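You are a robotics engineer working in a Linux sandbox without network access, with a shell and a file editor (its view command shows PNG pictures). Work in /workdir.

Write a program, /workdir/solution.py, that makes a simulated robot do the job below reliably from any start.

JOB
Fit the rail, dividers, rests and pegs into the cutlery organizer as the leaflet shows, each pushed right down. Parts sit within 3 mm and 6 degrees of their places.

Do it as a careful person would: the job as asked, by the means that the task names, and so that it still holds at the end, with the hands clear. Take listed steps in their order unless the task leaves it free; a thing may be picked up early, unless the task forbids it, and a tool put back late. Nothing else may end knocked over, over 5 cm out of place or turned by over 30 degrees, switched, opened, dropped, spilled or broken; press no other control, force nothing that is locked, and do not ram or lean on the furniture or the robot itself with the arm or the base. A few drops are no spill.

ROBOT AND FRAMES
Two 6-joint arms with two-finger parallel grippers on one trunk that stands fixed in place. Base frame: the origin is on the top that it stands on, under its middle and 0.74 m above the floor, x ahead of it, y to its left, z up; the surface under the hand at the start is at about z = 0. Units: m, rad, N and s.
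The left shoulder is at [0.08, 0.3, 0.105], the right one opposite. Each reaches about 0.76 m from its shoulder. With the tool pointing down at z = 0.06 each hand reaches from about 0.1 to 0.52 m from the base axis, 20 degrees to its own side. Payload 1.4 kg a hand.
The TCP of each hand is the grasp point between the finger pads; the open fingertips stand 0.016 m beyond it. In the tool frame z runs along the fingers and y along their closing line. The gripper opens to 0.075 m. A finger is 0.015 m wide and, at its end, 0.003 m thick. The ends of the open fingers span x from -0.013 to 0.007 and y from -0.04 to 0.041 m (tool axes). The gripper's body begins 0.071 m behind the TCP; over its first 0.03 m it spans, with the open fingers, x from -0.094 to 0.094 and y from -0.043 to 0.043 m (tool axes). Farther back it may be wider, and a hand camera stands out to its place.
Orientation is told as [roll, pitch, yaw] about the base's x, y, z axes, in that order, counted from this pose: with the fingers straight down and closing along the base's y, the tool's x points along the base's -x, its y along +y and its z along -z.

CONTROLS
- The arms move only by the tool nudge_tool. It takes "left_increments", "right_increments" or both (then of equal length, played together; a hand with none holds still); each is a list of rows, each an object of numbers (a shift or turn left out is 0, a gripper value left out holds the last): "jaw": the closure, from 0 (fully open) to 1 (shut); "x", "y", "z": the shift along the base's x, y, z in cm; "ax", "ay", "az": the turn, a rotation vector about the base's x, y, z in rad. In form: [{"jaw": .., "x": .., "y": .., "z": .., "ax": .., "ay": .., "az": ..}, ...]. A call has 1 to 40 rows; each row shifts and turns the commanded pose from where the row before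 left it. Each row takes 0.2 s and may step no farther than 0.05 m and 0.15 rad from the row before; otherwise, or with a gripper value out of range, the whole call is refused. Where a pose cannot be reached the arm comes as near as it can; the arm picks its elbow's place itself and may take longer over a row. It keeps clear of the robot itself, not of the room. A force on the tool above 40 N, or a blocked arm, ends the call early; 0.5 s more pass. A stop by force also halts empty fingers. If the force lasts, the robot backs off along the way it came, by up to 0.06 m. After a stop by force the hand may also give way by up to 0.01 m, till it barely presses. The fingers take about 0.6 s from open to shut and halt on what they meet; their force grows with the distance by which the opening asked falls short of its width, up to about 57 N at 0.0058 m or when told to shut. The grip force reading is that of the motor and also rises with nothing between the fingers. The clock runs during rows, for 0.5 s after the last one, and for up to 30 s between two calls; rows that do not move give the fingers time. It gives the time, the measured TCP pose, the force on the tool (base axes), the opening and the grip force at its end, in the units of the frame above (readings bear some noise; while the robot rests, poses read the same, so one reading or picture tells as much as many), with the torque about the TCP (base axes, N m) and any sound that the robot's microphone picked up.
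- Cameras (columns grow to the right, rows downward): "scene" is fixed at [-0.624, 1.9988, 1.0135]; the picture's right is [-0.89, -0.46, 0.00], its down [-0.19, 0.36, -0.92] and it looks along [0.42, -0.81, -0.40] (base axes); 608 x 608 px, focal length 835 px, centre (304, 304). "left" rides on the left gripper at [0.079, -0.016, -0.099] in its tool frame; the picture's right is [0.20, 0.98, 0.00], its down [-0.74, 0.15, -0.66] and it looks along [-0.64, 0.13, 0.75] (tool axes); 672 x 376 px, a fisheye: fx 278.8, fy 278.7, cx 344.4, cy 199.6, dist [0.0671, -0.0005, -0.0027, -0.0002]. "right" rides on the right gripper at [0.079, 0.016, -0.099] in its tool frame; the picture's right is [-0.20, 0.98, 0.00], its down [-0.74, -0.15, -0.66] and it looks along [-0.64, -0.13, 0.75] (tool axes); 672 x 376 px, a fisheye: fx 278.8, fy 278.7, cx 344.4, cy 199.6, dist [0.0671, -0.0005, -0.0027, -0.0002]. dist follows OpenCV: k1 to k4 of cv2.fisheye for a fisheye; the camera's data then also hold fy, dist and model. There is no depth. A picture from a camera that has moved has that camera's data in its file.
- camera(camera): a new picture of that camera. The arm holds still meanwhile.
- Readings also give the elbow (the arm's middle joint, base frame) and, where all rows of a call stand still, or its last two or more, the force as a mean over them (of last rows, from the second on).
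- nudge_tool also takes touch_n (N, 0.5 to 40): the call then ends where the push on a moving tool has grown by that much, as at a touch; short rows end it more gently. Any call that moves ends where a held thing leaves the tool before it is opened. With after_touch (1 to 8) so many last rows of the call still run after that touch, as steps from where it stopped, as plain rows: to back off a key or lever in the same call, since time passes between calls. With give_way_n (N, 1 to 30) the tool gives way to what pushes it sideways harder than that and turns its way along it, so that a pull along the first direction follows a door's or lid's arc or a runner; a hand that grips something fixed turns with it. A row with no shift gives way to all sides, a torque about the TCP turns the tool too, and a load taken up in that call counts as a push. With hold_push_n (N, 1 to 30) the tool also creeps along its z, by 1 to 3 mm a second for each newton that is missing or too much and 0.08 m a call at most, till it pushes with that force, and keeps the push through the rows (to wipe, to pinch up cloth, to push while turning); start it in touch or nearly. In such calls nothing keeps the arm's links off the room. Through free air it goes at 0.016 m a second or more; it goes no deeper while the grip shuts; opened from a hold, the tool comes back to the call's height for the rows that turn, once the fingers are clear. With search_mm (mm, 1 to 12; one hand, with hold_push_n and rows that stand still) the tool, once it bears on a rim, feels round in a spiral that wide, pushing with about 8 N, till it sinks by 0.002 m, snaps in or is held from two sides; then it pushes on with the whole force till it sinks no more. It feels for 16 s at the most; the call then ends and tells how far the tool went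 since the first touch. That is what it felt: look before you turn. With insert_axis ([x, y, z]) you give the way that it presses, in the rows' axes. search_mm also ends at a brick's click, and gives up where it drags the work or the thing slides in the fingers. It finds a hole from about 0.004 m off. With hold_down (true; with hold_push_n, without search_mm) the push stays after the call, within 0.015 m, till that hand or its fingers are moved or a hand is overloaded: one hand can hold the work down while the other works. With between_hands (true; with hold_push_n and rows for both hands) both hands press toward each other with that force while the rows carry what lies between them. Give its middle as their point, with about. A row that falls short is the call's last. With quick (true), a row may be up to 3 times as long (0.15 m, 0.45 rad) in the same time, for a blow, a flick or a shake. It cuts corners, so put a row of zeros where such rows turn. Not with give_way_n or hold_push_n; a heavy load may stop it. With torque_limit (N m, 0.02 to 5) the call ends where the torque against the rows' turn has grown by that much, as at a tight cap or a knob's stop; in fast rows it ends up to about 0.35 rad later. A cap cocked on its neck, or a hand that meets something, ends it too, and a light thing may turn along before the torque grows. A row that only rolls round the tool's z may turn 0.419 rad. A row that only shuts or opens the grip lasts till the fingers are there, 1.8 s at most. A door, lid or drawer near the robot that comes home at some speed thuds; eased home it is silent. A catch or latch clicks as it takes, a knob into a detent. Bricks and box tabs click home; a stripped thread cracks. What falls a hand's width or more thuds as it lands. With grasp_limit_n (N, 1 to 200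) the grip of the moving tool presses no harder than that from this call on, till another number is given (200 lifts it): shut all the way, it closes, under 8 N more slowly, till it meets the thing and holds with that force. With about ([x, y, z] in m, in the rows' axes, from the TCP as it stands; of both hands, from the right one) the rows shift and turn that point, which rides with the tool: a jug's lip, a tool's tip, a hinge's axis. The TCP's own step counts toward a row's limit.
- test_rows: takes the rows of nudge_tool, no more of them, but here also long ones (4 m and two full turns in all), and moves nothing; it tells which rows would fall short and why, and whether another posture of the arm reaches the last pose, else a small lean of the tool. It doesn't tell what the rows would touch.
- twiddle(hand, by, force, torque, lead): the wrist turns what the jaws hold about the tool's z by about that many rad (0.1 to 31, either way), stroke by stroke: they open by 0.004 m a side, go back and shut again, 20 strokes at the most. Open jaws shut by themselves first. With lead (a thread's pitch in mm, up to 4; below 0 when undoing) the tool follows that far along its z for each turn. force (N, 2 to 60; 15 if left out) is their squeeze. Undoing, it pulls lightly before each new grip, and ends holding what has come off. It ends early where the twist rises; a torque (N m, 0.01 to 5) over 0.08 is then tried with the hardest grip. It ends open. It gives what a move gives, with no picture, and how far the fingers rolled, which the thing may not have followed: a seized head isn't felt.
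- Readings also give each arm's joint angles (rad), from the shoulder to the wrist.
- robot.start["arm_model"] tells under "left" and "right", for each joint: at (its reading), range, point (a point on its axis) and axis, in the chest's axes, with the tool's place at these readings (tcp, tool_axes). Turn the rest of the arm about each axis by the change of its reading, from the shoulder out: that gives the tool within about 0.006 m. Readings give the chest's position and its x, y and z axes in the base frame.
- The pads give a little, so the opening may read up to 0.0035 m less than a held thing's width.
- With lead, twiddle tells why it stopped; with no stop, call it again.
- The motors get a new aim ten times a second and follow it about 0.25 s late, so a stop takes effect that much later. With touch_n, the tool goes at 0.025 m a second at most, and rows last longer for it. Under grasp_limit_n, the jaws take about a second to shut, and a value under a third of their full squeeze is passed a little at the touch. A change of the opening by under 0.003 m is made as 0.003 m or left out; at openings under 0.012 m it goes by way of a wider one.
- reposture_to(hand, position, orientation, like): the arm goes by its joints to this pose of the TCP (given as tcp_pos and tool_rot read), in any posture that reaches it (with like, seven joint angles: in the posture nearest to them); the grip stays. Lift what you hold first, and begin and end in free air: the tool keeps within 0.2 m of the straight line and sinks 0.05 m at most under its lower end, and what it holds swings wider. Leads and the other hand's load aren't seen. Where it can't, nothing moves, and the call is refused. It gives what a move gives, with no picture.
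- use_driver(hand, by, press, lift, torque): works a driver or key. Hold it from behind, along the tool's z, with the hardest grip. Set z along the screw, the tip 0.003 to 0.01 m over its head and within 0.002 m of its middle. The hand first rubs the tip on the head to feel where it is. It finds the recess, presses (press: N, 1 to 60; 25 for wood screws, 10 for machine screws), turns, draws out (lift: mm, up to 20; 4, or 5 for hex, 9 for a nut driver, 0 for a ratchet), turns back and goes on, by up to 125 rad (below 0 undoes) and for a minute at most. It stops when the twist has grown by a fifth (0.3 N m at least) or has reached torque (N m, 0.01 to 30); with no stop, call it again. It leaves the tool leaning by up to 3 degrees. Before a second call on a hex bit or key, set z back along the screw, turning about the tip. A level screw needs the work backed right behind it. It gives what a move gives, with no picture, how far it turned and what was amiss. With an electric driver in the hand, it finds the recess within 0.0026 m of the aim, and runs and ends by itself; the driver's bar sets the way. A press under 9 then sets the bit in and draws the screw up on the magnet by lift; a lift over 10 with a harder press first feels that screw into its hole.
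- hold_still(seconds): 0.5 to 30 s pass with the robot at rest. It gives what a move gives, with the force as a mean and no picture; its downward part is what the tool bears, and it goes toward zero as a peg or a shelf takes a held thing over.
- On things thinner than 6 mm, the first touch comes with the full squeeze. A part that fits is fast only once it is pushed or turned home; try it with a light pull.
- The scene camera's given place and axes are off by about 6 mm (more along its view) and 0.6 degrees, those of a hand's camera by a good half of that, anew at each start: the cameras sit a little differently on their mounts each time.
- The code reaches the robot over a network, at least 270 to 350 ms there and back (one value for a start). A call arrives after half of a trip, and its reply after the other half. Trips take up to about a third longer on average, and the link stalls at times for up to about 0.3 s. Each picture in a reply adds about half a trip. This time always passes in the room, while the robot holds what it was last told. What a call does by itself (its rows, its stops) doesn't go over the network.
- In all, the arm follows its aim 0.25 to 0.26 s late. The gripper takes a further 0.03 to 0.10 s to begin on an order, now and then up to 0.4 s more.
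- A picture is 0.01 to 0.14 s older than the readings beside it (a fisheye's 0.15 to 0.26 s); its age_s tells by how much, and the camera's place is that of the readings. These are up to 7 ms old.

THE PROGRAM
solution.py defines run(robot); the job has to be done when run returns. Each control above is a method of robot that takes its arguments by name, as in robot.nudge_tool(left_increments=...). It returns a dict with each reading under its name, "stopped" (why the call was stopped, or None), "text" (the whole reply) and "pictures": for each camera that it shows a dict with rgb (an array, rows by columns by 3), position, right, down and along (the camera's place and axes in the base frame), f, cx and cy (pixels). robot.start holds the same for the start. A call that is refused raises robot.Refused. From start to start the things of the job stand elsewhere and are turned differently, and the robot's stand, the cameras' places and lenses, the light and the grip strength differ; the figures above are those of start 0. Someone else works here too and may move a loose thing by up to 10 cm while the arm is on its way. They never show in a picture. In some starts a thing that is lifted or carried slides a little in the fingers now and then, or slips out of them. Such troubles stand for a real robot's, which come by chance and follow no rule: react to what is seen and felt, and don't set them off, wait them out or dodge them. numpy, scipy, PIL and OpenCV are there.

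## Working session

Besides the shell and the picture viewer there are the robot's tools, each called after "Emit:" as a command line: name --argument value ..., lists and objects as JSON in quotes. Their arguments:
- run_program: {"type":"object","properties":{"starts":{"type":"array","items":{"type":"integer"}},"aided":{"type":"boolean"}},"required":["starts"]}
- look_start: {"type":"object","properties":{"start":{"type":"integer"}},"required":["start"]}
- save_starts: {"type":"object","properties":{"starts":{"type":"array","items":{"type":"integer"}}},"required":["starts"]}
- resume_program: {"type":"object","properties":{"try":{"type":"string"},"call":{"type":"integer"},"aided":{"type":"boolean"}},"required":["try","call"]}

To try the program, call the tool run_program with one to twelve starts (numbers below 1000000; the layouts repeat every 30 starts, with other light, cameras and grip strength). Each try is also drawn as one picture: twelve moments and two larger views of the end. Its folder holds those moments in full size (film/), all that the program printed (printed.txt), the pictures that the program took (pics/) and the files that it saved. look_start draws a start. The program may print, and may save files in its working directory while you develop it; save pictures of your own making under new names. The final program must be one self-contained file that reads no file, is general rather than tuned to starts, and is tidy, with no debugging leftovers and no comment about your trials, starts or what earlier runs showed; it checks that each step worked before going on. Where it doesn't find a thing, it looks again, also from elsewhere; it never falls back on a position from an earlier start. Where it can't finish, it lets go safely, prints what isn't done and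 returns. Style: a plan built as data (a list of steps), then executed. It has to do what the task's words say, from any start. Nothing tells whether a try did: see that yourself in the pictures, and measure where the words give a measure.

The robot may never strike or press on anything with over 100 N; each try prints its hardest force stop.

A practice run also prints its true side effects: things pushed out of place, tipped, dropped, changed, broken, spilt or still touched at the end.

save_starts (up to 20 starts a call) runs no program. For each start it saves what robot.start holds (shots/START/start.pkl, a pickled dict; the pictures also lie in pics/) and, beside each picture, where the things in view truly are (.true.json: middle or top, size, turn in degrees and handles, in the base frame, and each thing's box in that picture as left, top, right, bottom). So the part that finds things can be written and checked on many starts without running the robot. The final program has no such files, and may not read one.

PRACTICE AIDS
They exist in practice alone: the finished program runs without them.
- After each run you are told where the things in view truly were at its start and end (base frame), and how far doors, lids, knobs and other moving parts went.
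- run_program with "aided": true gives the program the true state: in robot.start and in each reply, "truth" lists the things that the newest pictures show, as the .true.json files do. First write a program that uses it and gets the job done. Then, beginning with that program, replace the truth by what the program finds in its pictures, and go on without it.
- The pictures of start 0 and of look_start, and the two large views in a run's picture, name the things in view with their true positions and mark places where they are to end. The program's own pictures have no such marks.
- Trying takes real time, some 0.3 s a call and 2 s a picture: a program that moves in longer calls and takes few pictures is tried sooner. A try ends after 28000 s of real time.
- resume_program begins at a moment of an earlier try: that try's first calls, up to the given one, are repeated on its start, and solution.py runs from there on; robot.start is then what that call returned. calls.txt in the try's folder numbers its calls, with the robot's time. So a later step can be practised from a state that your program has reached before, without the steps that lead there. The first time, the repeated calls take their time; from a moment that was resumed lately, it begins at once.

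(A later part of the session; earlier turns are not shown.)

```bash
cd /workdir && wc -l src/*.py && cat dev/mk.sh && cat src/a_head.py src/b_shapes.py
```

```text
   136 src/a_head.py
   176 src/b_shapes.py
   243 src/c_vision.py
    82 src/d_belief.py
   206 src/e_hand.py
   146 src/f_room.py
   570 src/g_bench.py
   250 src/h_plan.py
   371 src/i_job.py
  2180 total
#!/bin/bash
# usage: dev/mk.sh [experiment.py]
cd /workdir; cat src/*.py $1 > solution.py; python3 -m py_compile solution.py && wc -l solution.py
"""Assemble the cutlery organizer: rail, dividers, rests and pegs, in the leaflet's order.

The arm's readings are some millimetres and degrees off, so every part is placed by
sight: the hand camera fits solid models of the things to their edges, and those fits
also calibrate the arms as the work goes on. Lengths are in metres, angles in radians.
"""
import collections
import contextlib
import functools
import itertools
import math

import cv2
import numpy as np

MM = 1e-3
DEG = math.pi / 180
HANDS = ("left", "right")
UP = np.array([0.0, 0.0, 1.0])


class Trouble(Exception):
    """Something didn't go as it should; the text says what."""


class Lost(Trouble):
    """A thing isn't where it was thought to be."""

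    def __init__(self, thing, fault="isn't where it was"):
        super().__init__(f"the {thing.name} {fault}")
        self.thing = thing


# ---------------------------------------------------------------- poses

def rotation(vector):
    return cv2.Rodrigues(np.asarray(vector, float))[0]


def rotvec(matrix):
    axis = np.array([matrix[2, 1] - matrix[1, 2], matrix[0, 2] - matrix[2, 0], matrix[1, 0] - matrix[0, 1]]) / 2
    sine, cosine = np.linalg.norm(axis), (np.trace(matrix[:3, :3]) - 1) / 2
    if cosine < -0.99:
        return cv2.Rodrigues(np.array(matrix[:3, :3]))[0].ravel()
    return axis if sine < 1e-9 else axis * math.atan2(sine, cosine) / sine


def pose(position=(0, 0, 0), turn=(0, 0, 0)):
    result = np.eye(4)
    result[:3, :3] = rotation(turn) if np.ndim(turn) == 1 else turn
    result[:3, 3] = position
    return result


def shift(x=0.0, y=0.0, z=0.0):
    return pose((x, y, z))


def turn(x=0.0, y=0.0, z=0.0):
    return pose(turn=(x, y, z))


def turns(axis, angles):
    """A stack of turns about the x, y or z axis, given as 0, 1 or 2."""
    spin, angles = np.pad(skew(np.eye(3)[axis]), (0, 1)), np.asarray(angles)[..., None, None]
    return np.eye(4) + np.sin(angles) * spin + (1 - np.cos(angles)) * (spin @ spin)


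def flat(x, y, yaw, z=0.0):
    return pose((x, y, z), (0, 0, yaw))


def yaw_of(frame):
    return math.atan2(frame[1, 0], frame[0, 0])


def inverse(frame):
    return np.linalg.inv(frame)


def carry(frame, points):
    """The points as the frame holds them; a stack of frames gives a stack of point sets."""
    origin = frame[:3, 3] if frame.ndim == 2 else frame[..., None, :3, 3]
    return np.asarray(points) @ frame[..., :3, :3].swapaxes(-1, -2) + origin


def twist(frame):
    """A small pose as six numbers: rotation vector, then shift."""
    return np.concatenate([rotvec(frame), frame[:3, 3]])


def untwist(numbers):
    return pose(numbers[3:], numbers[:3])


def skew(vector):
    x, y, z = vector
    return np.array([[0, -z, y], [z, 0, -x], [-y, x, 0]])


def adjoint(frame):
    result = np.zeros((6, 6))
    result[:3, :3] = result[3:, 3:] = frame[:3, :3]
    result[3:, :3] = skew(frame[:3, 3]) @ frame[:3, :3]
    return result


def spread(degrees, millimetres, axes=np.eye(4)):
    """Covariance of a twist whose turns and shifts along these axes have the given deviations."""
    root = adjoint(axes) * np.concatenate([np.broadcast_to(degrees, 3) * DEG, np.broadcast_to(millimetres, 3) * MM])
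    return root @ root.T


def level(frame):
    """The base's axes as seen from the frame."""
    return pose(turn=frame[:3, :3].T)


def unit(vectors):
    return vectors / np.maximum(np.linalg.norm(vectors, axis=-1, keepdims=True), 1e-12)


def norm(vector):
    return float(np.linalg.norm(vector))


def wrap(angle):
    return (angle + math.pi) % (2 * math.pi) - math.pi


def along(corners, spacing):
    """Evenly spaced points on a line through the corners; the first three numbers of each are its place."""
    corners = np.array(corners, float)
    marks = np.cumsum(np.linalg.norm(np.diff(corners[:, :3], axis=0, prepend=corners[:1, :3]), axis=1))
    stops = np.linspace(0, marks[-1], math.ceil(marks[-1] / spacing) + 1)
    return np.stack([np.interp(stops, marks, column) for column in corners.T], 1)

# ---------------------------------------------------------------- shapes

class Shape:
    """A solid of boxes, upright rods and drilled holes, given in mm in its own frame.

    A box is (x0, x1, y0, y1, z0, z1), a rod (x, y, radius, z0, z1), a hole (x, y, radius, z).
    `tone` names the picture channel in which the solid stands out. A part that is carried has
    `balls` (x, y, z, radius) that outline it, and looks the same at each of `turns` turns about z.
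    """

    def __init__(self, boxes=(), rods=(), holes=(), tone="wood", balls=(), turns=1):
        self.boxes = np.array(boxes, float).reshape(-1, 3, 2) * MM
        self.rods = np.array(rods, float).reshape(-1, 5) * MM
        self.holes = np.array(holes, float).reshape(-1, 4) * MM
        self.balls = np.array(balls, float).reshape(-1, 4) * MM
        self.tone, self.turns = tone, np.array([turn(z=2 * math.pi * k / turns) for k in range(turns)])
        staves = [[(x - r * a, x + r * a), (y - r * b, y + r * b), (z0, z1)]
                  for x, y, r, z0, z1 in self.rods for a, b in ((0.92, 0.38), (0.7, 0.7), (0.38, 0.92))]
        self.solids = np.concatenate([self.boxes, np.reshape(staves, (-1, 3, 2))])
        self.low, self.high = self.solids[:, :, 0].min(0), self.solids[:, :, 1].max(0)
        self.corners, self.middle = np.array(list(itertools.product(*zip(self.low, self.high)))), (self.low + self.high) / 2
        self.edges = self._box_edges()

    def contains(self, points):
        inside = (points[:, None] > self.solids[:, :, 0]) & (points[:, None] < self.solids[:, :, 1])
        return inside.all(2).any(1)

    def _box_edges(self):
        """Points on the outer edges: place, direction, the two faces' normals and the spacing."""
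        axes, found = np.eye(3), [np.zeros((0, 13))]
        for box, axis, ends in itertools.product(self.boxes, range(3), itertools.product((0, 1), repeat=2)):
            length = box[axis, 1] - box[axis, 0]
            count = max(1, round(length / (1.5 * MM)))
            across = [k for k in range(3) if k != axis]
            points = np.zeros((count, 3))
            points[:, axis] = box[axis, 0] + (np.arange(count) + 0.5) * length / count
            points[:, across] = box[across, ends]
            first, second = (axes[k] * (2 * end - 1) for k, end in zip(across, ends))
            for way in (first + second, first - second, second - first):
                points = points[~self.contains(points + 0.2 * MM * way)]
            tail = np.concatenate([axes[axis], first, second, [length / count]])
            found.append(np.hstack([points, np.tile(tail, (len(points), 1))]))
        return np.vstack(found)

    def outline(self, eye, up):
        """Edge points that face `eye`: place, step along the edge, and the way to its brighter side."""
        edges = [self.edges]
        angles = np.arange(32) * math.pi / 16
        ring = np.stack([np.cos(angles), np.sin(angles), 0 * angles], 1)
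        tangent = np.cross(UP, ring)
        for x, y, radius, z0, z1 in self.rods:
            for z, end in ((z0, -1), (z1, 1)):
                edges.append(np.hstack([(x, y, z) + radius * ring, tangent, ring,
                                        np.tile([0, 0, end, radius * math.pi / 16], (32, 1))]))
        places, ways, first, second, steps = np.split(np.vstack(edges), [3, 6, 9, 12], axis=1)
        sight = unit(eye - places)
        facing = np.stack([(sight * first).sum(1), (sight * second).sum(1)], 1)
        faces_up = np.stack([first @ up, second @ up], 1) > 0.7
        seen = facing > 0.03
        loose = len(self.balls) > 0
        lit = seen & faces_up & (seen[:, ::-1] | (not loose)) if self.tone == "wood" else seen & ~seen[:, ::-1]
        bright = -(lit[:, :1] * second + lit[:, 1:] * first)
        keep = seen.any(1) & ((places[:, 2] > 1 * MM) | loose)
        parts = [(places[keep], (ways * steps)[keep], bright[keep])]
        for x, y, radius, z0, z1 in self.rods:
            offset = eye[:2] - (x, y)
            if norm(offset) > 1.5 * radius:
                heights = np.arange(z0 + MM, z1, 1.5 * MM)
                for side in (-1, 1):
                    angle = math.atan2(offset[1], offset[0]) + side * math.acos(radius / norm(offset))
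                    out = np.tile([math.cos(angle), math.sin(angle), 0], (len(heights), 1))
                    parts.append(((x, y, 0) + radius * out + heights[:, None] * UP, 0 * out + 1.5 * MM * UP, -out))
        for x, y, radius, z in self.holes:
            parts.append(((x, y, z) + radius * ring, tangent * radius * math.pi / 6, ring))
        return [np.vstack(column) for column in zip(*parts)]

    def hides(self, points, eye):
        """Which of the points this solid hides from the eye."""
        hidden = crosses(points, eye, np.stack([self.low, self.high], 1)[None])
        hidden[hidden] = crosses(points[hidden], eye, self.solids)
        return hidden

    def distance(self, points, limit):
        """How far the points are from this solid; a rough figure where that is over the limit."""
        result = np.linalg.norm(points - np.clip(points, self.low, self.high), axis=-1)
        near = result < limit
        close = points[near][:, None]
        outside = close - np.clip(close, self.solids[:, :, 0], self.solids[:, :, 1])
        result[near] = np.sqrt(np.einsum("nbk,nbk->nb", outside, outside).min(1))
        return result


class Fingertips:
    """The outline of the two open fingers, as the hand's camera sees it, in the tool frame."""

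    tone = "dark"

    def __init__(self, corners, opening):
        corners = np.array(corners, float) * MM + (0, opening / 2, 0)
        places = np.concatenate([np.linspace(a, b, 20, endpoint=False) + (b - a) / 40 for a, b in zip(corners, corners[1:])])
        steps = np.repeat(np.diff(corners, axis=0) / 20, 20, axis=0)
        inward = unit(corners[[0, -1]].mean(0) - places)
        self.parts = [np.vstack([part, part * (1, -1, 1)]) for part in (places, steps, inward)]

    def outline(self, eye, up):
        return self.parts

    def hides(self, points, eye):
        return np.zeros(len(points), bool)


def crosses(points, eye, boxes):
    """Whether the line from each point to the eye passes through one of the boxes."""
    sight = eye - points
    sight = 1 / np.where(abs(sight) < 1e-9, 1e-9, sight)
    enter, leave = np.zeros((len(points), len(boxes))), 1.0
    for k in range(3):
        a = (boxes[:, k, 0] + 0.25 * MM - points[:, k, None]) * sight[:, k, None]
        b = (boxes[:, k, 1] - 0.25 * MM - points[:, k, None]) * sight[:, k, None]
        enter, leave = np.maximum(enter, np.minimum(a, b)), np.minimum(leave, np.maximum(a, b))
    return (enter < leave).any(1)


def between(start, end, gaps, width=7.2):
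    """The stretches that remain of start..end when gaps are cut at these places."""
    marks = [start] + [gap + side * width / 2 for gap in gaps for side in (-1, 1)] + [end]
    return list(zip(marks[::2], marks[1::2]))


def plate(length, notches, open_upward, tone="wood"):
    """A plate along x, 6 mm thick and 44 mm high, with its origin in the middle of its lower edge."""
    whole, cut = ((0, 22), (22, 44)) if open_upward else ((22, 44), (0, 22))
    end = length / 2
    boxes = [(-end, end, -2.9, 2.9, *whole)] + [(*piece, -2.9, 2.9, *cut) for piece in between(-end, end, notches)]
    return Shape(boxes, tone=tone, balls=along([(3 - end, 0, 41, 3), (3 - end, 0, 3, 3), (end - 3, 0, 3, 3), (end - 3, 0, 41, 3)], 7))


# The tray's frame is that of the leaflet's view from above: x to the right, y toward the rail.
FLOOR, RIM, RAIL_Y = 15.2, 59.0, 62.0
SLOTS = (-122.0, -64.0, -6.0, 56.0, 118.0)
GRID = {(row, column): (22.5 + 44 * column, 35.5 - 44 * row) for row in range(4) for column in range(4)}
REST_HOLES = ((-152.5, 10.0), (-93.0, 10.0), (-35.0, 10.0))
TRAY = Shape(
    [(-191, 191, -131, 131, 0, FLOOR), (-191, 191, 125.2, 131, 0, RIM), (-191, 191, -131, -125.2, 0, RIM),
     (-191, -185.5, -131, 131, 0, RIM), (185.5, 191, -131, 131, 0, RIM)]
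    + [(*piece, 120.2, 125.2, 0, RIM) for piece in between(-185.5, 185.5, SLOTS)]
    + [(*piece, -125.2, -120.2, 0, RIM) for piece in between(-185.5, 185.5, SLOTS[:3])]
    + [(*wall, *piece, 0, RIM) for wall in ((-185.5, -180.3), (180.3, 185.5))
       for piece in between(-125.2, 125.2, [RAIL_Y])],
    holes=[(x, y, 4.1, FLOOR) for x, y in (*GRID.values(), *REST_HOLES)])

# The rack that holds the long plates, and the board with the holder of the short ones.
RACK_SLOTS = (-60, -20, 20, 60)
RACK = Shape([(-90, 90, -80, 80, 0, 6)]
             + [(*bar, *piece, 0, 20.8) for bar in ((-90, -70), (70, 90)) for piece in between(-80, 80, RACK_SLOTS, 9.5)])
BOARD_TOP = 15.7
PEG_HOLES = tuple(itertools.product((-45, 10), (-55, 0, 55)))
BOARD = Shape([(-130, 35, -90, 90, 0, BOARD_TOP), (40, 130, -90, 90, 0, 6)]
              + [(75, 115, *piece, 0, 20.7) for piece in between(-90, 90, (-35, 35), 9.7)],
              holes=[(x, y, 4.6, BOARD_TOP) for x, y in PEG_HOLES + ((-105, 60), (-105, 0), (-105, -60))])

# Pegs and rests have their origin where the pin leaves the body.
PIN = 10
RAIL = plate(368, SLOTS, True, "cherry")
LONG_DIVIDER = plate(248, [RAIL_Y], False)
SHORT_DIVIDER = plate(73, [-25.5], False)
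PIN_BALL = (0, 0, 3 - PIN, 3)
PEG = Shape(rods=[(0, 0, 8.9, 0, 61.7), (0, 0, 7, 1, 65.8)], tone="walnut", turns=24,
            balls=[PIN_BALL] + [(0, 0, z, 9) for z in range(4, 62, 8)])
REST = Shape([(-22.8, 22.8, -8.9, 8.9, 0, 19.7)] + [(x - 2.9, x + 2.9, -8.9, 8.9, 0, 29.8) for x in (-19.9, 0, 19.9)],
             tone="walnut", turns=2,
             balls=[PIN_BALL] + [(x, y, z, 3) for x in (-20, -10, 0, 10, 20) for y in (-6, 6) for z in (3, 27)])
PINNED = (PEG, REST)
FINGERTIPS = Fingertips([(7, 10.8, -20), (7, 7.3, -11.6), (6.6, 2.8, 15.8), (6.6, 0, 15.8), (-4.4, 0, 15.8),
                         (-18.5, 0.45, 2), (-30.6, 0.45, -16)], 75.1 * MM)
```

```bash
cd /workdir && cat src/g_bench.py
```

```text
# ---------------------------------------------------------------- looking

CELL = 0.005
TABLE = np.stack(np.meshgrid(np.arange(-0.1, 0.7, CELL), np.arange(-0.95, 0.95, CELL), [0.0]), -1)[:, :, 0]
TABLE_REACH = 0.6
NARROW = 14 * MM
LOOK_LOW, LOOK_HIGH = np.array([-0.9, -0.9, -1.0, -1.2, -1.0, -1.9]), np.array([0.9, 1.1, 1.0, -0.1, 1.0, 1.9])
GRAIN = spread(0.03, 0.1)
SNUG = spread(0.2, 0.2)
NUDGED = spread((0, 0, 1.5), (5, 5, 0))
PLAY_IN_SEAT = {RAIL: spread((0.3, 0.02, 0.1), (0.8, 0.4, 0.05)), LONG_DIVIDER: spread((0.3, 0.02, 0.15), (0.5, 0.4, 0.05)),
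                SHORT_DIVIDER: spread((0.3, 0.05, 0.5), (0.5, 0.4, 0.05)), REST: spread((0.1, 0.1, 2), (0.6, 0.6, 0.05)),
                PEG: spread(0.1, (0.6, 0.6, 0.05))}

# How a held part may slip: how far (mm), give or take a swivel (degrees) and shifts across and along (mm).
# The first, a mere swivel, shows only on a plate.
SLIPS = ((0, 4, 0.5, 0.5), (6, 3, 0.7, 2.5), (13, 4, 1, 4))

# What the kit's two stands hold at first: (name, shape, x, y, z in mm).
STOCK = {
    RACK: [("rail", RAIL, 55, RACK_SLOTS[3], 6)] + [("long divider", LONG_DIVIDER, 0, y, 6) for y in RACK_SLOTS[:3]],
    BOARD: [("short divider", SHORT_DIVIDER, 88, y, 6) for y in (-35, 35)]
    + [("peg", PEG, x, y, BOARD_TOP) for x, y in PEG_HOLES],
}

TOPS = {TRAY: RIM * MM, RACK: 50 * MM, BOARD: BOARD_TOP * MM}
EDGE_WEIGHT = 4

# The ways in which a loose part can come to rest on a level floor.
ATTITUDES = {
    REST: [shift(z=PIN * MM), shift(z=8.9 * MM) @ turn(x=90 * DEG), shift(z=10.3 * MM) @ turn(y=26.8 * DEG)],
    PEG: [shift(z=PIN * MM), shift(z=8.9 * MM) @ turn(x=90 * DEG)],
    **dict.fromkeys((RAIL, LONG_DIVIDER, SHORT_DIVIDER), [shift()]),
}


def stirred(shape, frame, tumbled, degrees, millimetres):
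    """The covariance of a turn and a shift on the floor; a thing that has tumbled may also lean on something."""
    lean, lift = (12, 4) if tumbled else (0.1, 0.2)
    return spread((lean, lean, degrees), (millimetres, millimetres, lift), pose(shape.middle) @ level(frame))


class View(Picture):
    """A picture by a hand's camera; it holds good till that hand moves."""

    def __init__(self, hand, data):
        super().__init__(data)
        self.hand = hand
        self.cover_gripper(hand.camera.own, hand.opening)
        self.wood = self.rgb[..., 0] > 1.25 * self.rgb[..., 2] + 3

    def pixels(self, points):
        return self.project(carry(inverse(self.hand.camera.frame), points))

    def point_at(self, pixel, height):
        camera = self.hand.camera.frame
        ray = camera[:3, :3] @ self.rays(pixel)
        return camera[:3, 3] + ray * (height - camera[2, 3]) / min(ray[2], -0.05)

    def silhouette(self, shape, frame):
        mask = np.zeros_like(self.blind)
        for box in shape.solids:
            corners = carry(inverse(self.hand.camera.frame) @ frame, list(itertools.product(*box)))
            if corners[:, 2].min() > 0.005:
                cv2.fillConvexPoly(mask, cv2.convexHull(np.rint(self.project(corners)).astype(np.int32)), 1)
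        return mask

    def tint(self, model, frame):
        """How strongly the model's coloured parts show their own tone, at this pose in the camera's frame."""
        levels = [self.layer(shape.tone)[self.silhouette(shape, self.hand.camera.frame @ frame @ local) > self.blind]
                  for shape, local in model if shape.tone != "wood"]
        return sum(map(np.sum, levels)) / (1 + sum(map(len, levels)))

    def table_map(self, height):
        """The table from above, in three channels: whether wood stands this high, and the doubled angle of edges there."""
        wood = np.where(self.wood, 1, -1).astype(np.float32) * (self.blind == 0)
        low, high = (self.pixels(TABLE + (0, 0, z)).astype(np.float32) for z in (2 * MM, height))
        stands = np.minimum(*(cv2.remap(wood, pixels, None, cv2.INTER_LINEAR) for pixels in (low, high)))
        fine = cv2.resize(high, None, fx=4, fy=4)
        shade = cv2.GaussianBlur(cv2.remap(self.layer("wood"), fine, None, cv2.INTER_LINEAR), (0, 0), 1)
        slope = (cv2.Sobel(shade, -1, 1, 0) + 1j * cv2.Sobel(shade, -1, 0, 1)) * cv2.remap(abs(wood), fine, None, cv2.INTER_NEAREST)
        edges = slope ** 2 / (abs(slope) ** 2 + 0.25 ** 2)
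        channels = [cv2.GaussianBlur(cv2.resize(part, stands.shape[::-1], interpolation=cv2.INTER_AREA), (0, 0), 0.8)
                    for part in (edges.real, edges.imag)]
        return cv2.merge([stands, *channels]) * (np.linalg.norm(TABLE - self.hand.camera.frame[:3, 3], axis=2) < 0.75)[..., None]

    def walnut_mask(self):
        mask = ((cv2.GaussianBlur(self.layer("walnut"), (0, 0), 1) > 0) & (self.blind == 0)).astype(np.uint8)
        return cv2.morphologyEx(mask, cv2.MORPH_OPEN, np.ones((3, 3), np.uint8))


class Fall:
    """Works out where a dropped plate lies, by trying it in many poses on a relief of all else against the pictures.

    A throw is the x and y of the plate's middle, its yaw and its roll; its height and slope follow from the relief.
    """

    NORMALS = turns(2, np.arange(8) * math.pi / 8)[:, :2, 1].astype(np.float32)

    def __init__(self, part, others, leaflet, random):
        self.shape, self.others, self.leaflet, self.random, self.witnesses = part.shape, others, leaflet, random, []
        self.origin = np.array([*carry(part.frame, part.shape.middle)[:2], yaw_of(part.frame), 0])
        self.scatter = np.array([0.045, 0.045, 0.02 / part.shape.high[0], 1.2])
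        self.gauge = np.array([1, 1, part.shape.high[0], 0.02]) / MM
        face = np.array(list(itertools.product(np.linspace(-0.92, 0.92, 24), [0], (0.14, 0.38, 0.62, 0.86)))) * part.shape.high
        self.face = face[part.shape.contains(face)]
        self.relief = np.zeros((400, 400), np.float32)
        boxes = [carry(thing.frame, list(itertools.product(*box))) for thing in others for box in thing.shape.solids]
        for corners in sorted(boxes, key=lambda corners: corners[:, 2].max()):
            cells = np.stack(self.cells(*corners.T[:2]), 1, dtype=np.int32)
            cv2.fillConvexPoly(self.relief, cv2.convexHull(cells), max(0, corners[:, 2].max()))

    def cells(self, x, y):
        return [((place - middle) / (2 * MM) + 200.5).astype(np.int32) for place, middle in zip((x, y), self.origin)]

    def height_at(self, x, y):
        column, row = np.clip(self.cells(x, y), 0, 399)
        return self.relief[row, column]

    @staticmethod
    def sector(steps):
        return np.rint(np.arctan2(steps[..., 1], steps[..., 0]) * 8 / math.pi).astype(int) % 8

    def poses(self, throws):
        x, y, yaw, roll = throws.astype(np.float32).T[..., None]
        half = self.shape.high[0]
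        stations = np.linspace(3 * MM - half, half - 3 * MM, round(half / (3 * MM)), dtype=np.float32)
        needed = np.zeros((len(throws), len(stations)), np.float32)
        for thick, high in itertools.product((-2 * MM, 2 * MM), np.linspace(-21 * MM, 21 * MM, 5).tolist()):
            aside, up = thick * np.cos(roll) - high * np.sin(roll), thick * np.sin(roll) + high * np.cos(roll)
            ground = self.height_at(x + stations * np.cos(yaw) - aside * np.sin(yaw), y + stations * np.sin(yaw) + aside * np.cos(yaw))
            needed = np.maximum(needed, ground - up + MM)
        slopes = np.linspace(-1, 1, 29, dtype=np.float32) * min(0.07 / half, 0.8)
        heights = np.stack([(needed - slope * stations).max(1) for slope in slopes], 1)
        frames = turns(2, yaw[:, 0]) @ turns(1, -np.arctan(slopes[heights.argmin(1)])) @ turns(0, roll[:, 0])
        frames[:, :3, 3] = np.column_stack([x, y, heights.min(1)])
        return frames @ pose(-self.shape.middle)

    def add(self, view):
        """Note for each pixel how high the known things reach, and how much speaks for the plate's edge or face there."""
        camera, patch = view.hand.camera.frame, np.ones((5, 5), np.uint8)
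        rays = view.rays(np.indices(view.size).T) @ camera[:3, :3].T
        rays /= np.minimum(rays[..., 2:], -0.2)
        known = np.zeros(view.blind.shape, np.float32)
        for height in np.arange(2, 84, 2) * MM:
            known[self.height_at(*(camera[:2, 3] + rays[..., :2] * (height - camera[2, 3])).T).T >= height] = height
        back = inverse(self.leaflet)
        printed = LEAFLET.hides(carry(back, camera[:3, 3] - rays.reshape(-1, 3) * camera[2, 3]), carry(back, camera[:3, 3]))
        printed = printed.reshape(known.shape) & (known == 0)

        marks = (np.split(view.slopes(1.2), len(TONES))[TONES.index(self.shape.tone)] @ self.NORMALS.T) ** 2
        contour = Contour(view, [(thing.shape, thing.frame) for thing in self.others], inverse(camera), camera[2, :3], (), 9000)
        pixels, normals, _ = contour.at(inverse(camera))
        outlines = np.zeros_like(marks)
        outlines[(*np.rint(pixels).astype(int).T[::-1], self.sector(normals[:, ::-1] * (1, -1)))] = 1
        fresh = (marks - 0.25) * (cv2.dilate(sum(np.roll(outlines, k, 2) for k in (-1, 0, 1)), patch) == 0)
        fresh[printed] *= 0.3
        edges = {reach: (cv2.dilate(fresh, np.ones((2 * reach + 1,) * 2)) - 0.03 * reach) * (view.blind == 0)[..., None]
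                 for reach in (1, 3, 6)}

        if self.shape.tone == "cherry":
            face = np.clip(8 * (cv2.blur(view.layer("cherry"), (3, 3)) - 0.48), -1, 1)
        else:
            face = np.where(view.wood, cv2.dilate(known, patch) == 0, -1)
        face = cv2.blur(face - marks.max(2) ** 2 + (outlines * (1 - 2 * cv2.dilate(marks, patch))).sum(2), (3, 3))
        face = np.where(printed, np.minimum(face, 0), face) * (view.blind == 0)
        self.witnesses.append((view, camera, cv2.erode(known, patch[1:4, 1:4]), edges, face))

    def scores(self, throws, reach):
        """How well each throw explains the pictures, if its edges may be off by this many pixels."""
        frames = self.poses(throws)
        result = -6 * (((throws - self.origin) / self.scatter)[:, :3] ** 2).sum(1) + 100 * np.minimum(frames[:, 2, 2] + 0.4, 0)
        stride, size = len(self.shape.edges) // 120, self.shape.high - self.shape.low
        places, ways, first, second, spacing = np.split(self.shape.edges[::stride], [3, 6, 9, 12], axis=1)
        for view, camera, known, edges, face in self.witnesses:
            def seen(points):
                pixels = view.project(carry(inverse(camera) @ frames, points))
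                index = tuple(np.clip(pixels + 0.5, 0, view.size - 1).astype(int).transpose(2, 0, 1)[::-1])
                inside = (abs(pixels - view.size / 2) < view.size / 2).all(2)
                return pixels, index, inside & (carry(frames, points)[..., 2] > known[index] - 2 * MM)

            eye = carry(inverse(frames), camera[None, :3, 3])
            pixels, index, free = seen(places)
            free &= np.maximum(((eye - places) * first).sum(2), ((eye - places) * second).sum(2)) > 0
            steps = seen(places + stride * spacing * ways)[0] - pixels
            result += (free * np.linalg.norm(steps, axis=2) * edges[reach][(*index, self.sector(steps))]).sum(1)
            _, index, free = seen(self.face)
            sight = eye[:, 0] - self.shape.middle
            area = abs(unit(sight)) @ (size.prod() / size) * view.focal.prod() / (sight ** 2).sum(1)
            result += 0.15 * area * (free * face[index]).mean(1)
        return result

    def guess(self):
        """The pose that best explains the pictures."""
        throws = self.origin + self.scatter * self.random.standard_normal((16000, 4))
        throws[::2, 3] = self.random.choice((-90, 0, 90), len(throws) // 2) * DEG
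        values = np.concatenate([self.scores(some, 6) for some in np.split(throws, 16)])
        for count, width, reach in ((80, 5, 6), (50, 3, 3), (25, 3, 3), (12, 1.5, 1), (8, 1, 1)):
            leaders = distinct(throws, values, np.diag(self.gauge ** 2), count, 8)
            trials = leaders[:, None] + width / self.gauge * self.random.standard_t(3, (len(leaders), 60, 4))
            trials[:, 0], trials[:, 1] = leaders, leaders + (0, 0, 0, math.pi)
            throws = trials.reshape(-1, 4)
            values = self.scores(throws, reach)
        return self.poses(throws[[values.argmax()]])[0]


class Bench:
    """The things on the table: finds them, and keeps track of them from picture to picture.

    `leads` are patches that may be loose parts, `middle` is the table's middle along y, `leaflet` the pose of the room left for it.
    """

    def __init__(self, robot):
        self.robot, self.belief, self.things = robot, Belief(), []
        self.hands = [Hand(robot, self.belief, name) for name in HANDS]
        self.room = Room(self.hands, self.things)
        self.random = np.random.default_rng(0)
        self.uncalibrated, self.leads, self.middle, self.leaflet = list(self.hands), [], 0.0, None
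        self.tray, self.rack, self.board = (self.add(*kind) for kind in (("organizer", TRAY), ("rack", RACK), ("board", BOARD)))
        for stand in (self.rack, self.board):
            for name, shape, *place in STOCK[stand.shape]:
                self.add(name, shape, stand, pose(np.array(place) * MM))
        for hand in self.hands:
            self.picture(hand, robot.start)

    def add(self, name, shape, parent=None, local=shift(z=-1)):
        """A new thing; till it's found, it is kept out of the way under the table."""
        self.things.append(Thing(self.belief, name, shape, parent, local, SNUG))
        return self.things[-1]

    def picture(self, hand, reply=None):
        data = (reply or self.robot.camera(camera=hand.name))["pictures"][hand.name]
        if hand in self.uncalibrated and hand.opening > FULL_OPENING - 1 * MM:
            guess, jacobian = self.belief.relation(hand.camera, hand.tool)
            doubt = self.belief.doubt(jacobian) + GRAIN
            fit = fit_model(Picture(data), [(FINGERTIPS, np.eye(4))], guess, doubt, UP)
            if fit.support > 0.7:
                self.belief.absorb(jacobian, doubt, twist(fit.frame @ inverse(guess)), fit.information)
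                self.uncalibrated.remove(hand)
        hand.view = View(hand, data)
        return hand.view

    def model(self, thing):
        return [(thing.shape, np.eye(4))] + [(part.shape, part.own) for part in self.things if part.parent is thing]

    def fit(self, view, thing, upset=0, lead=np.eye(4)):
        """Fit the thing and what it holds, allowing for an upset of this covariance round a move by `lead`."""
        back = inverse(view.hand.camera.frame)
        guess, jacobian = self.belief.relation(view.hand.camera, thing)
        doubt = self.belief.doubt(jacobian) + adjoint(guess) @ (GRAIN + upset) @ adjoint(guess).T
        guess = guess @ lead
        others = [(other.shape, other.frame) for other in self.things if thing not in (other, other.parent)]
        screens = [(shape, back @ frame) for shape, frame in others + self.room.robot]
        fit = fit_model(view, self.model(thing), guess, doubt, back[:3, 2], screens)
        fit.upset, fit.lead, fit.news = upset, lead, (jacobian, doubt, twist(fit.frame @ inverse(guess)), fit.information)
< truncated lines 258-332 >
...als.append(fit)
            if (part.own @ grip.tool)[2, 3] > 3 * MM:
                rivals.append(self.fit(view, part, spread((0, 1, 0), (0.7, 0, 0.7), axes), inverse(grip.tool @ part.own)))
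        return self.accept(part, max((fit for fit in rivals if fit.beats(still)), key=lambda fit: fit.merit, default=still), 0.45)

    def find_load(self, view, grip):
        """Try a held part at all the angles to which it may have swivelled from this grip."""
        part = view.hand.load

        def suppose(local):
            part.put(view.hand.tool, local, SNUG)
            part.blur(spread((0, 7, 0), (4, 0, 6), inverse(local)))

        self.choose(view, part, suppose, [turn(y=k * 12 * DEG) @ shift(z=5 * MM) @ inverse(grip.tool) for k in range(-6, 7)], 0.65)

    @staticmethod
    def feel_load(hand, excess):
        """Take in that the held part hangs this much lower than thought."""
        axes = hand.slide_axes()
        hand.load.error = hand.load.error @ axes @ shift(z=excess / -(hand.load.frame @ axes)[2, 2]) @ inverse(axes)
        hand.load.blur(spread((0, 1, 0), (0.7, 0, 0.3), axes))

    def sights(self, view, cameras, points, distance, solids=()):
        """How well each camera pose shows each point, from 0 to 1."""
        local = carry(inverse(cameras), points)
        lengths = np.linalg.norm(local, axis=-1)
        steep = np.clip(((cameras[:, None, 2, 3] - points[:, 2]) / lengths - 0.35) / 0.4, 0, 1)
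        result = view.open_at(view.project(local)) * steep * np.exp(-3 * np.log(lengths / distance) ** 2)
        result *= np.clip(2.5 * local[..., 2] / lengths - 1, 0, 1)
        for (row, camera), (shape, frame) in itertools.product(zip(result, cameras), solids):
            row *= ~shape.hides(carry(inverse(frame), points), carry(inverse(frame), camera[:3, 3]))
        return result

    def screens(self, skip=()):
        return self.room.robot + [(thing.shape, thing.frame) for thing in self.things
                                  if thing.parent not in [hand.tool for hand in self.hands] and thing not in skip]

    def look(self, points, distance, weights=None, skip=(), unlike=()):
        """Take a picture from where a camera best shows the points from about this distance, along a line unlike these."""
        weights = np.full(len(points), 1 / len(points)) if weights is None else weights / weights.sum()
        options = []
        for hand in self.hands:
            joints = self.random.uniform(LOOK_LOW, LOOK_HIGH, (12000, 6))
            joints[:, 0] += math.atan2(*(weights @ points - hand.foot)[1::-1])
            cameras = hand.true_pose(joints) @ hand.camera.own
            toward = weights @ points - cameras[:, :3, 3]
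            promise = (unit(toward) * cameras[:, :3, 2]).sum(1) - unit(toward)[:, 2]
            sameness = (5 * unit(toward) @ unit(np.reshape(unlike, (-1, 3))).T - 4).max(1, initial=0)
            promise -= abs(np.log(np.linalg.norm(toward, axis=1) / distance)) + 9 * (hand.slack(joints) < 0.06) + sameness
            joints, cameras, sameness = (each[np.argsort(-promise)[:400]] for each in (joints, cameras, sameness))
            toll = 0.03 * np.linalg.norm(joints - hand.aim, axis=1) + 0.15 * (hand.load is not None) + hand.cramp(joints) + 0.6 * sameness
            toll += 9 * (self.room.gap(hand, joints, hand.opening, hand.load_balls(), [hand.load]) < 0.02)
            best = np.argsort(toll - self.sights(hand.view, cameras, points, distance) @ weights)[:12]
            worth = self.sights(hand.view, cameras[best], points, distance, self.screens(skip)) @ weights - toll[best]
            options += [(value, hand, joints[k]) for value, k in zip(worth, best) if value > -1]
        for _, hand, joints in sorted(options, key=lambda option: -option[0])[:4]:
            with contextlib.suppress(Trouble):
                self.room.travel(hand, joints, None if hand.load or hand in self.uncalibrated else NARROW)
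                return self.picture(hand)
        raise Trouble("no camera can be brought to look")

    def look_at(self, thing, frame, distance):
        return self.look(carry(frame, thing.shape.corners), distance, skip=self.things)

    def footprint(self, view, fixture):
        """Where on the table the fixture's outline and top edges best match the picture, as (score, pose)."""
        model = self.model(fixture)
        corners = [carry(local, shape.corners)[:, :2] / CELL for shape, local in model]
        half = round(np.linalg.norm(np.vstack(corners), axis=1).max()) + 4
        inside = np.zeros((2 * half + 1,) * 2, np.uint8)
        for outline in corners:
            cv2.fillConvexPoly(inside, cv2.convexHull(np.rint(outline + half).astype(np.int32)), 1)
        ring = cv2.dilate(inside, np.ones((7, 7), np.uint8)) - inside
        places = np.vstack([carry(local, shape.edges[:, :3]) for shape, local in model])
        ways = np.vstack([shape.edges[:, 3:6] @ local[:3, :3].T for shape, local in model])
        top = abs(places[:, 2] - TOPS[fixture.shape]) < 0.7 * MM
        edges = np.zeros(inside.shape, complex)
        np.add.at(edges, tuple(np.rint(places[top, 1::-1] / CELL + half).astype(int).T), -(ways[top, 0] + 1j * ways[top, 1]) ** 2)
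        area, edges = inside / inside.sum() - ring / ring.sum(), EDGE_WEIGHT * edges / top.sum()
        table = np.pad(view.table_map(TOPS[fixture.shape]), ((half, half), (half, half), (0, 0)))
        found = []
        for angle in range(0, 360, 3):
            turned = edges * np.exp(2j * angle * DEG)
            template = cv2.warpAffine(np.dstack([area, turned.real, turned.imag]).astype(np.float32),
                                      cv2.getRotationMatrix2D((half, half), -angle, 1), inside.shape)
            _, score, _, (column, row) = cv2.minMaxLoc(cv2.matchTemplate(table, template, cv2.TM_CCORR))
            found.append((score, flat(*TABLE[row, column, :2], angle * DEG)))
        return max(found, key=lambda match: match[0])

    def scan(self, fixtures):
        """Look along the table and give the likeliest rough pose of each fixture."""
        matches = [[] for _ in fixtures]
        for y in (0.5, 0.17, -0.17, -0.5):
            view = self.look(np.array([(0.3 + a, y + b, 0) for a in (-0.15, 0, 0.15) for b in (-0.2, 0, 0.2)]), 0.42, skip=self.things)
            for fixture, found in zip(fixtures, matches):
                found.append(self.footprint(view, fixture))
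        return [max(found, key=lambda match: match[0])[1] for found in matches]

    def find_fixture(self, fixture, hint):
        for attempt in range(6):
            if attempt in (2, 4):
                hint, = self.scan([fixture])
            view = self.look_at(fixture, hint, 0.36)
            _, hint = self.footprint(view, fixture)
            if self.recognise(view, fixture, [(None, frame, False) for frame in (hint, hint @ turn(z=math.pi))], 0.55):
                return
        raise Trouble(f"the {fixture.name} can't be found")

    def blobs(self, view, part):
        """Patches of walnut that no known thing explains, as (mask, middle on the table)."""
        mask = view.walnut_mask()
        for thing in self.things:
            if thing is not part and thing.shape.tone != "wood":
                mask &= 1 - cv2.dilate(view.silhouette(thing.shape, thing.frame), np.ones((7, 7), np.uint8))
        count, labels, stats, middles = cv2.connectedComponentsWithStats(mask)
        found = []
        for k in range(1, count):
            point = view.point_at(middles[k], 0.02)
            area = stats[k, cv2.CC_STAT_AREA] * (norm(point - view.hand.camera.frame[:3, 3]) / view.focal[0] / MM) ** 2
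            on_table = -0.09 < point[0] < 0.52 and abs(point[1] - self.middle) < TABLE_REACH + 0.05
            if 250 < area < 4000 and stats[k, cv2.CC_STAT_AREA] > 60 and on_table:
                found.append(((labels == k).astype(np.uint8), point))
        return found

    def set_down(self, view, pixel, shape, attitude):
        """The fixture, if any, that a part rests on whose middle is seen at this pixel, and the part's pose."""
        def on_floor(height):
            middle = carry(attitude, shape.middle)
            return pose(view.point_at(pixel, height + middle[2]) - middle) @ attitude

        for fixture in (self.tray, self.rack, self.board):
            slab, back = fixture.shape.boxes[0], inverse(fixture.frame)
            standing, sunk = on_floor(slab[2, 1]), on_floor(slab[2, 1] - PIN * MM)
            if attitude[2, 2] > 0.99 and any(norm((back @ sunk)[:2, 3] - hole[:2]) < 12 * MM for hole in fixture.shape.holes):
                return fixture, sunk
            if (abs(carry(back @ standing, shape.middle) - slab.mean(1)) < np.diff(slab)[:, 0] / 2)[:2].all():
                return fixture, standing
        return None, on_floor(0)

    def likely_poses(self, view, shape, mask):
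        """The few resting poses of the shape whose silhouettes best cover the mask, as guesses to recognise it by."""
        pixel, scored = np.argwhere(mask).mean(0)[::-1], []
        for attitude, angle in itertools.product(ATTITUDES[shape], range(0, 360, 12)):
            if attitude[2, 2] < 0.99 or angle < 360 / len(shape.turns):
                fixture, frame = self.set_down(view, pixel, shape, turn(z=angle * DEG) @ attitude)
                silhouette = view.silhouette(shape, frame) & (view.blind == 0)
                scored.append(((silhouette & mask).sum() / (silhouette | mask).sum(), fixture, frame))
        best = sorted(scored, key=lambda entry: -entry[0])[:8]
        return [(fixture, frame, tumbled) for _, fixture, frame in best for tumbled in (False, True)]

    def find_part(self, part):
        """Search the table for a loose part, outward from where it was last."""
        near = part.frame[:3, 3] * (1, 1, 0)
        part.put(None, shift(*near[:2], -1), SNUG)
        unseen = TABLE[::8, ::8].reshape(-1, 3) + (0, 0, 0.025)
        unseen = unseen[(unseen[:, 0] < 0.5) & (abs(unseen[:, 1] - self.middle) < TABLE_REACH)]
        unseen = unseen[self.room.ball_gaps(np.pad(unseen, ((0, 0), (0, 1))), self.room.solids()) > 0.005]
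        weights = np.exp(-np.linalg.norm(unseen - near, axis=1) / 0.08)
        for _ in range(14):
            while self.leads:
                point = self.leads.pop(int(np.argmin([norm(lead - near) for lead in self.leads])))
                if self.examine(part, point):
                    return
            some = np.argsort(-weights)[:100]
            view = self.look(unseen[some], 0.28, weights[some])
            self.see(view, self.board, NUDGED)
            weights *= 1 - 0.995 * np.minimum(2.5 * self.sights(view, view.hand.camera.frame[None], unseen, 0.28, self.screens())[0], 1)
            self.leads = [point for _, point in self.blobs(view, part)]
        raise Trouble(f"a {part.name} can't be found")

    def examine(self, part, point):
        """Take close looks at a patch of walnut from two sides, and tell whether it is this part."""
        around = point + 0.02 * np.array([(1, 1, 0), (1, -1, 0), (-1, 1, 0), (-1, -1, 0), (0, 0, 0.8)])
        sight, known = (), False
        for _ in range(4):
            view = self.look(around, 0.19, skip=[part], unlike=sight)
            sight = point - view.hand.camera.frame[:3, 3]
            self.see_ground(view, None)
            if known and self.see(view, part, stirred(part.shape, part.frame, True, 5, 5), least=0.6):
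                return True
            close = [mask for mask, middle in self.blobs(view, part) if norm(middle - point) < 0.04]
            if not close:
                break
            known = self.recognise(view, part, [guess for mask in close for guess in self.likely_poses(view, part.shape, mask)], 0.55)
        return known

    def find_plate(self, part):
        """Look at where a plate fell from several sides, till a close look bears out how it lies."""
        fall = Fall(part, [thing for thing in self.things if thing is not part], self.leaflet, self.random)
        part.put(None, flat(*fall.origin[:3], -1), SNUG)
        wide = carry(flat(*fall.origin[:3], 0.02), part.shape.corners * (1.2, 20, 0.5))
        sights, frame = [], None

        def suppose(frame):
            local = inverse(self.tray.frame) @ frame
            in_tray = (abs(carry(local, part.shape.middle)) < TRAY.high)[:2].all()
            part.put(*((self.tray, local) if in_tray else (None, frame)), spread((5, 2, 2), (4, 2.5, 2.5), pose(part.shape.middle)))

        for attempt in range(9):
            close = attempt >= 3 and attempt % 3 < 2
            points = carry(frame, part.shape.corners) if close else wide
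            view = self.look(points, 0.21 if close else 0.28, skip=self.things, unlike=sights[-3:])
            sights.append(points.mean(0) - view.hand.camera.frame[:3, 3])
            self.see_ground(view, None)
            fall.add(view)
            if attempt >= 2:
                frame = fall.guess()
                steady = close and np.linalg.norm(carry(frame, part.shape.corners) - points, axis=1).max() < 10 * MM
                if steady and self.choose(view, part, suppose, [frame], 0.4):
                    return
        raise Trouble(f"the {part.name} can't be found")

    def find(self, thing, places):
        """Look for a thing that isn't where it was thought to be; a part may have stayed at one of these places."""
        if thing.shape in TOPS:
            return self.find_fixture(thing, thing.frame)
        last = thing.frame
        for place in places:
            if place.fixture and norm((place.frame - last)[:2, 3]) < 0.06:
                thing.put(place.fixture, place.local @ place.nearest_turn(last), PLAY_IN_SEAT[thing.shape])
                view = self.look_at(thing, thing.frame, 0.2)
                self.see_ground(view, place.fixture)
                if self.see(view, thing, spread((0, 0, 2), (4, 0.5, 0)), spread((0, 4, 0), (1, 0.5, 10)), least=0.55):
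                    return
        thing.put(None, last, SNUG)
        (self.find_part if thing.shape in PINNED else self.find_plate)(thing)

    def survey(self):
        """Find the organizer and the two stands, and give the loose rests, which are yet to be found."""
        for hand in self.hands:
            hand.play([np.append(hand.aim[0], hand.home[1:]), hand.home], pace=0.8)
        fixtures = [self.tray, self.rack, self.board]
        for fixture, hint in zip(fixtures, self.scan(fixtures)):
            self.find_fixture(fixture, hint)
        self.middle = (self.rack.frame[1, 3] + self.board.frame[1, 3]) / 2
        front = max(carry(fixture.frame, fixture.shape.corners)[:, 0].max() for fixture in fixtures) + 0.015
        self.leaflet = shift(front, self.tray.frame[1, 3]) @ turn(y=LEAFLET_LEAN)
        self.room.fences = [(SURROUNDINGS, shift(y=self.middle)), (LEAFLET, self.leaflet)]
        return [self.add("rest", REST, None, self.board.frame @ shift(-0.12, 0, -1)) for _ in REST_HOLES]
```

```bash
cd /workdir && sed -n 255,335p src/g_bench.py
```

```text
        screens = [(shape, back @ frame) for shape, frame in others + self.room.robot]
        fit = fit_model(view, self.model(thing), guess, doubt, back[:3, 2], screens)
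        fit.upset, fit.lead, fit.news = upset, lead, (jacobian, doubt, twist(fit.frame @ inverse(guess)), fit.information)
        return fit

    def accept(self, thing, fit, least):
        if fit.support < least or fit.count < 25 or fit.cost > 40:
            return False
        thing.blur(fit.upset)
        self.belief.absorb(*fit.news)
        thing.error = thing.error @ fit.lead
        return True

    def see(self, view, thing, *upsets, least=0.45):
        """Correct the thing's pose by the picture; an upset is believed only if it fits clearly better."""
        best = self.fit(view, thing)
        for upset in upsets:
            if not best.sure and (wider := self.fit(view, thing, upset)).beats(best):
                best = wider
        return self.accept(thing, best, least)

    def see_ground(self, view, fixture, strict=True):
        """Take the camera's bearings from this fixture, or from any in view if there is none."""
        if fixture is None:
            for other in (self.tray, self.rack, self.board):
                fit = self.fit(view, other)
                if fit.count > 200:
                    self.accept(other, fit, 0.6)
        elif not self.see(view, fixture, NUDGED):
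            view.hand.tool.blur(30 * WANDER)
            if not self.see(view, fixture, 4 * NUDGED) and strict:
                raise Lost(fixture)

    def choose(self, view, thing, suppose, guesses, least):
        """Let `suppose` put the thing at each of the guesses in turn, and keep the best if it fits."""
        def trial(guess):
            suppose(guess)
            return self.fit(view, thing)

        def worth(guess):
            fit = trial(guess)
            freedom = np.linalg.slogdet(np.eye(6) + fit.information @ fit.news[1])[1]
            return fit.merit + 0.3 * view.tint(self.model(thing), fit.frame) - 0.004 * freedom

        saved = self.belief.save()
        fit = trial(max(guesses, key=worth))
        if fit.count > PLAIN and self.accept(thing, fit, least):
            return True
        self.belief.restore(saved)
        return False

    def recognise(self, view, thing, guesses, least):
        """Try the thing at rough poses taken from this picture, each as (fixture under it, pose, whether tumbled)."""
        def suppose(guess):
            fixture, frame, tumbled = guess
            thing.put(fixture, inverse(fixture.frame) @ frame if fixture else frame, stirred(thing.shape, frame, tumbled, 30, 100))
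            seen, jacobian = self.belief.relation(view.hand.camera, thing)
            middle = carry(seen, thing.shape.middle)
            across = unit(np.cross(middle, (0, 1, 0)))
            sight = pose(middle, np.stack([across, np.cross(unit(middle), across), unit(middle)], 1))
            size = norm(thing.shape.high - thing.shape.low) / MM
            blob = spread(2 + 300 / size + 10 * tumbled, (2 + size / 70, 2 + size / 70, 100), sight)
            self.belief.absorb(jacobian, self.belief.doubt(jacobian) + GRAIN, np.zeros(6), inverse(blob))

        return self.choose(view, thing, suppose, guesses, least)

    def see_load(self, view, grip):
        """Measure how a held part lies: as thought, slid a little, or after all as it was gripped. False if none of these."""
        part, axes = view.hand.load, view.hand.slide_axes()
        still, rivals = self.fit(view, part), []
        if still.count <= PLAIN:
            return True
        if not still.sure:
            before = self.belief.relation(view.hand.camera, part)[0] @ axes
            for far, degrees, across, down in SLIPS[part.shape in PINNED:]:
                fit = self.fit(view, part, spread((0, degrees, 0), (across, 0, down), axes), axes @ shift(z=far * MM) @ inverse(axes))
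                if far == 0 or (inverse(before) @ fit.frame @ axes)[2, 3] > 3 * MM:
                    rivals.append(fit)
            if (part.own @ grip.tool)[2, 3] > 3 * MM:
                rivals.append(self.fit(view, part, spread((0, 1, 0), (0.7, 0, 0.7), axes), inverse(grip.tool @ part.own)))
        return self.accept(part, max((fit for fit in rivals if fit.beats(still)), key=lambda fit: fit.merit, default=still), 0.45)
```

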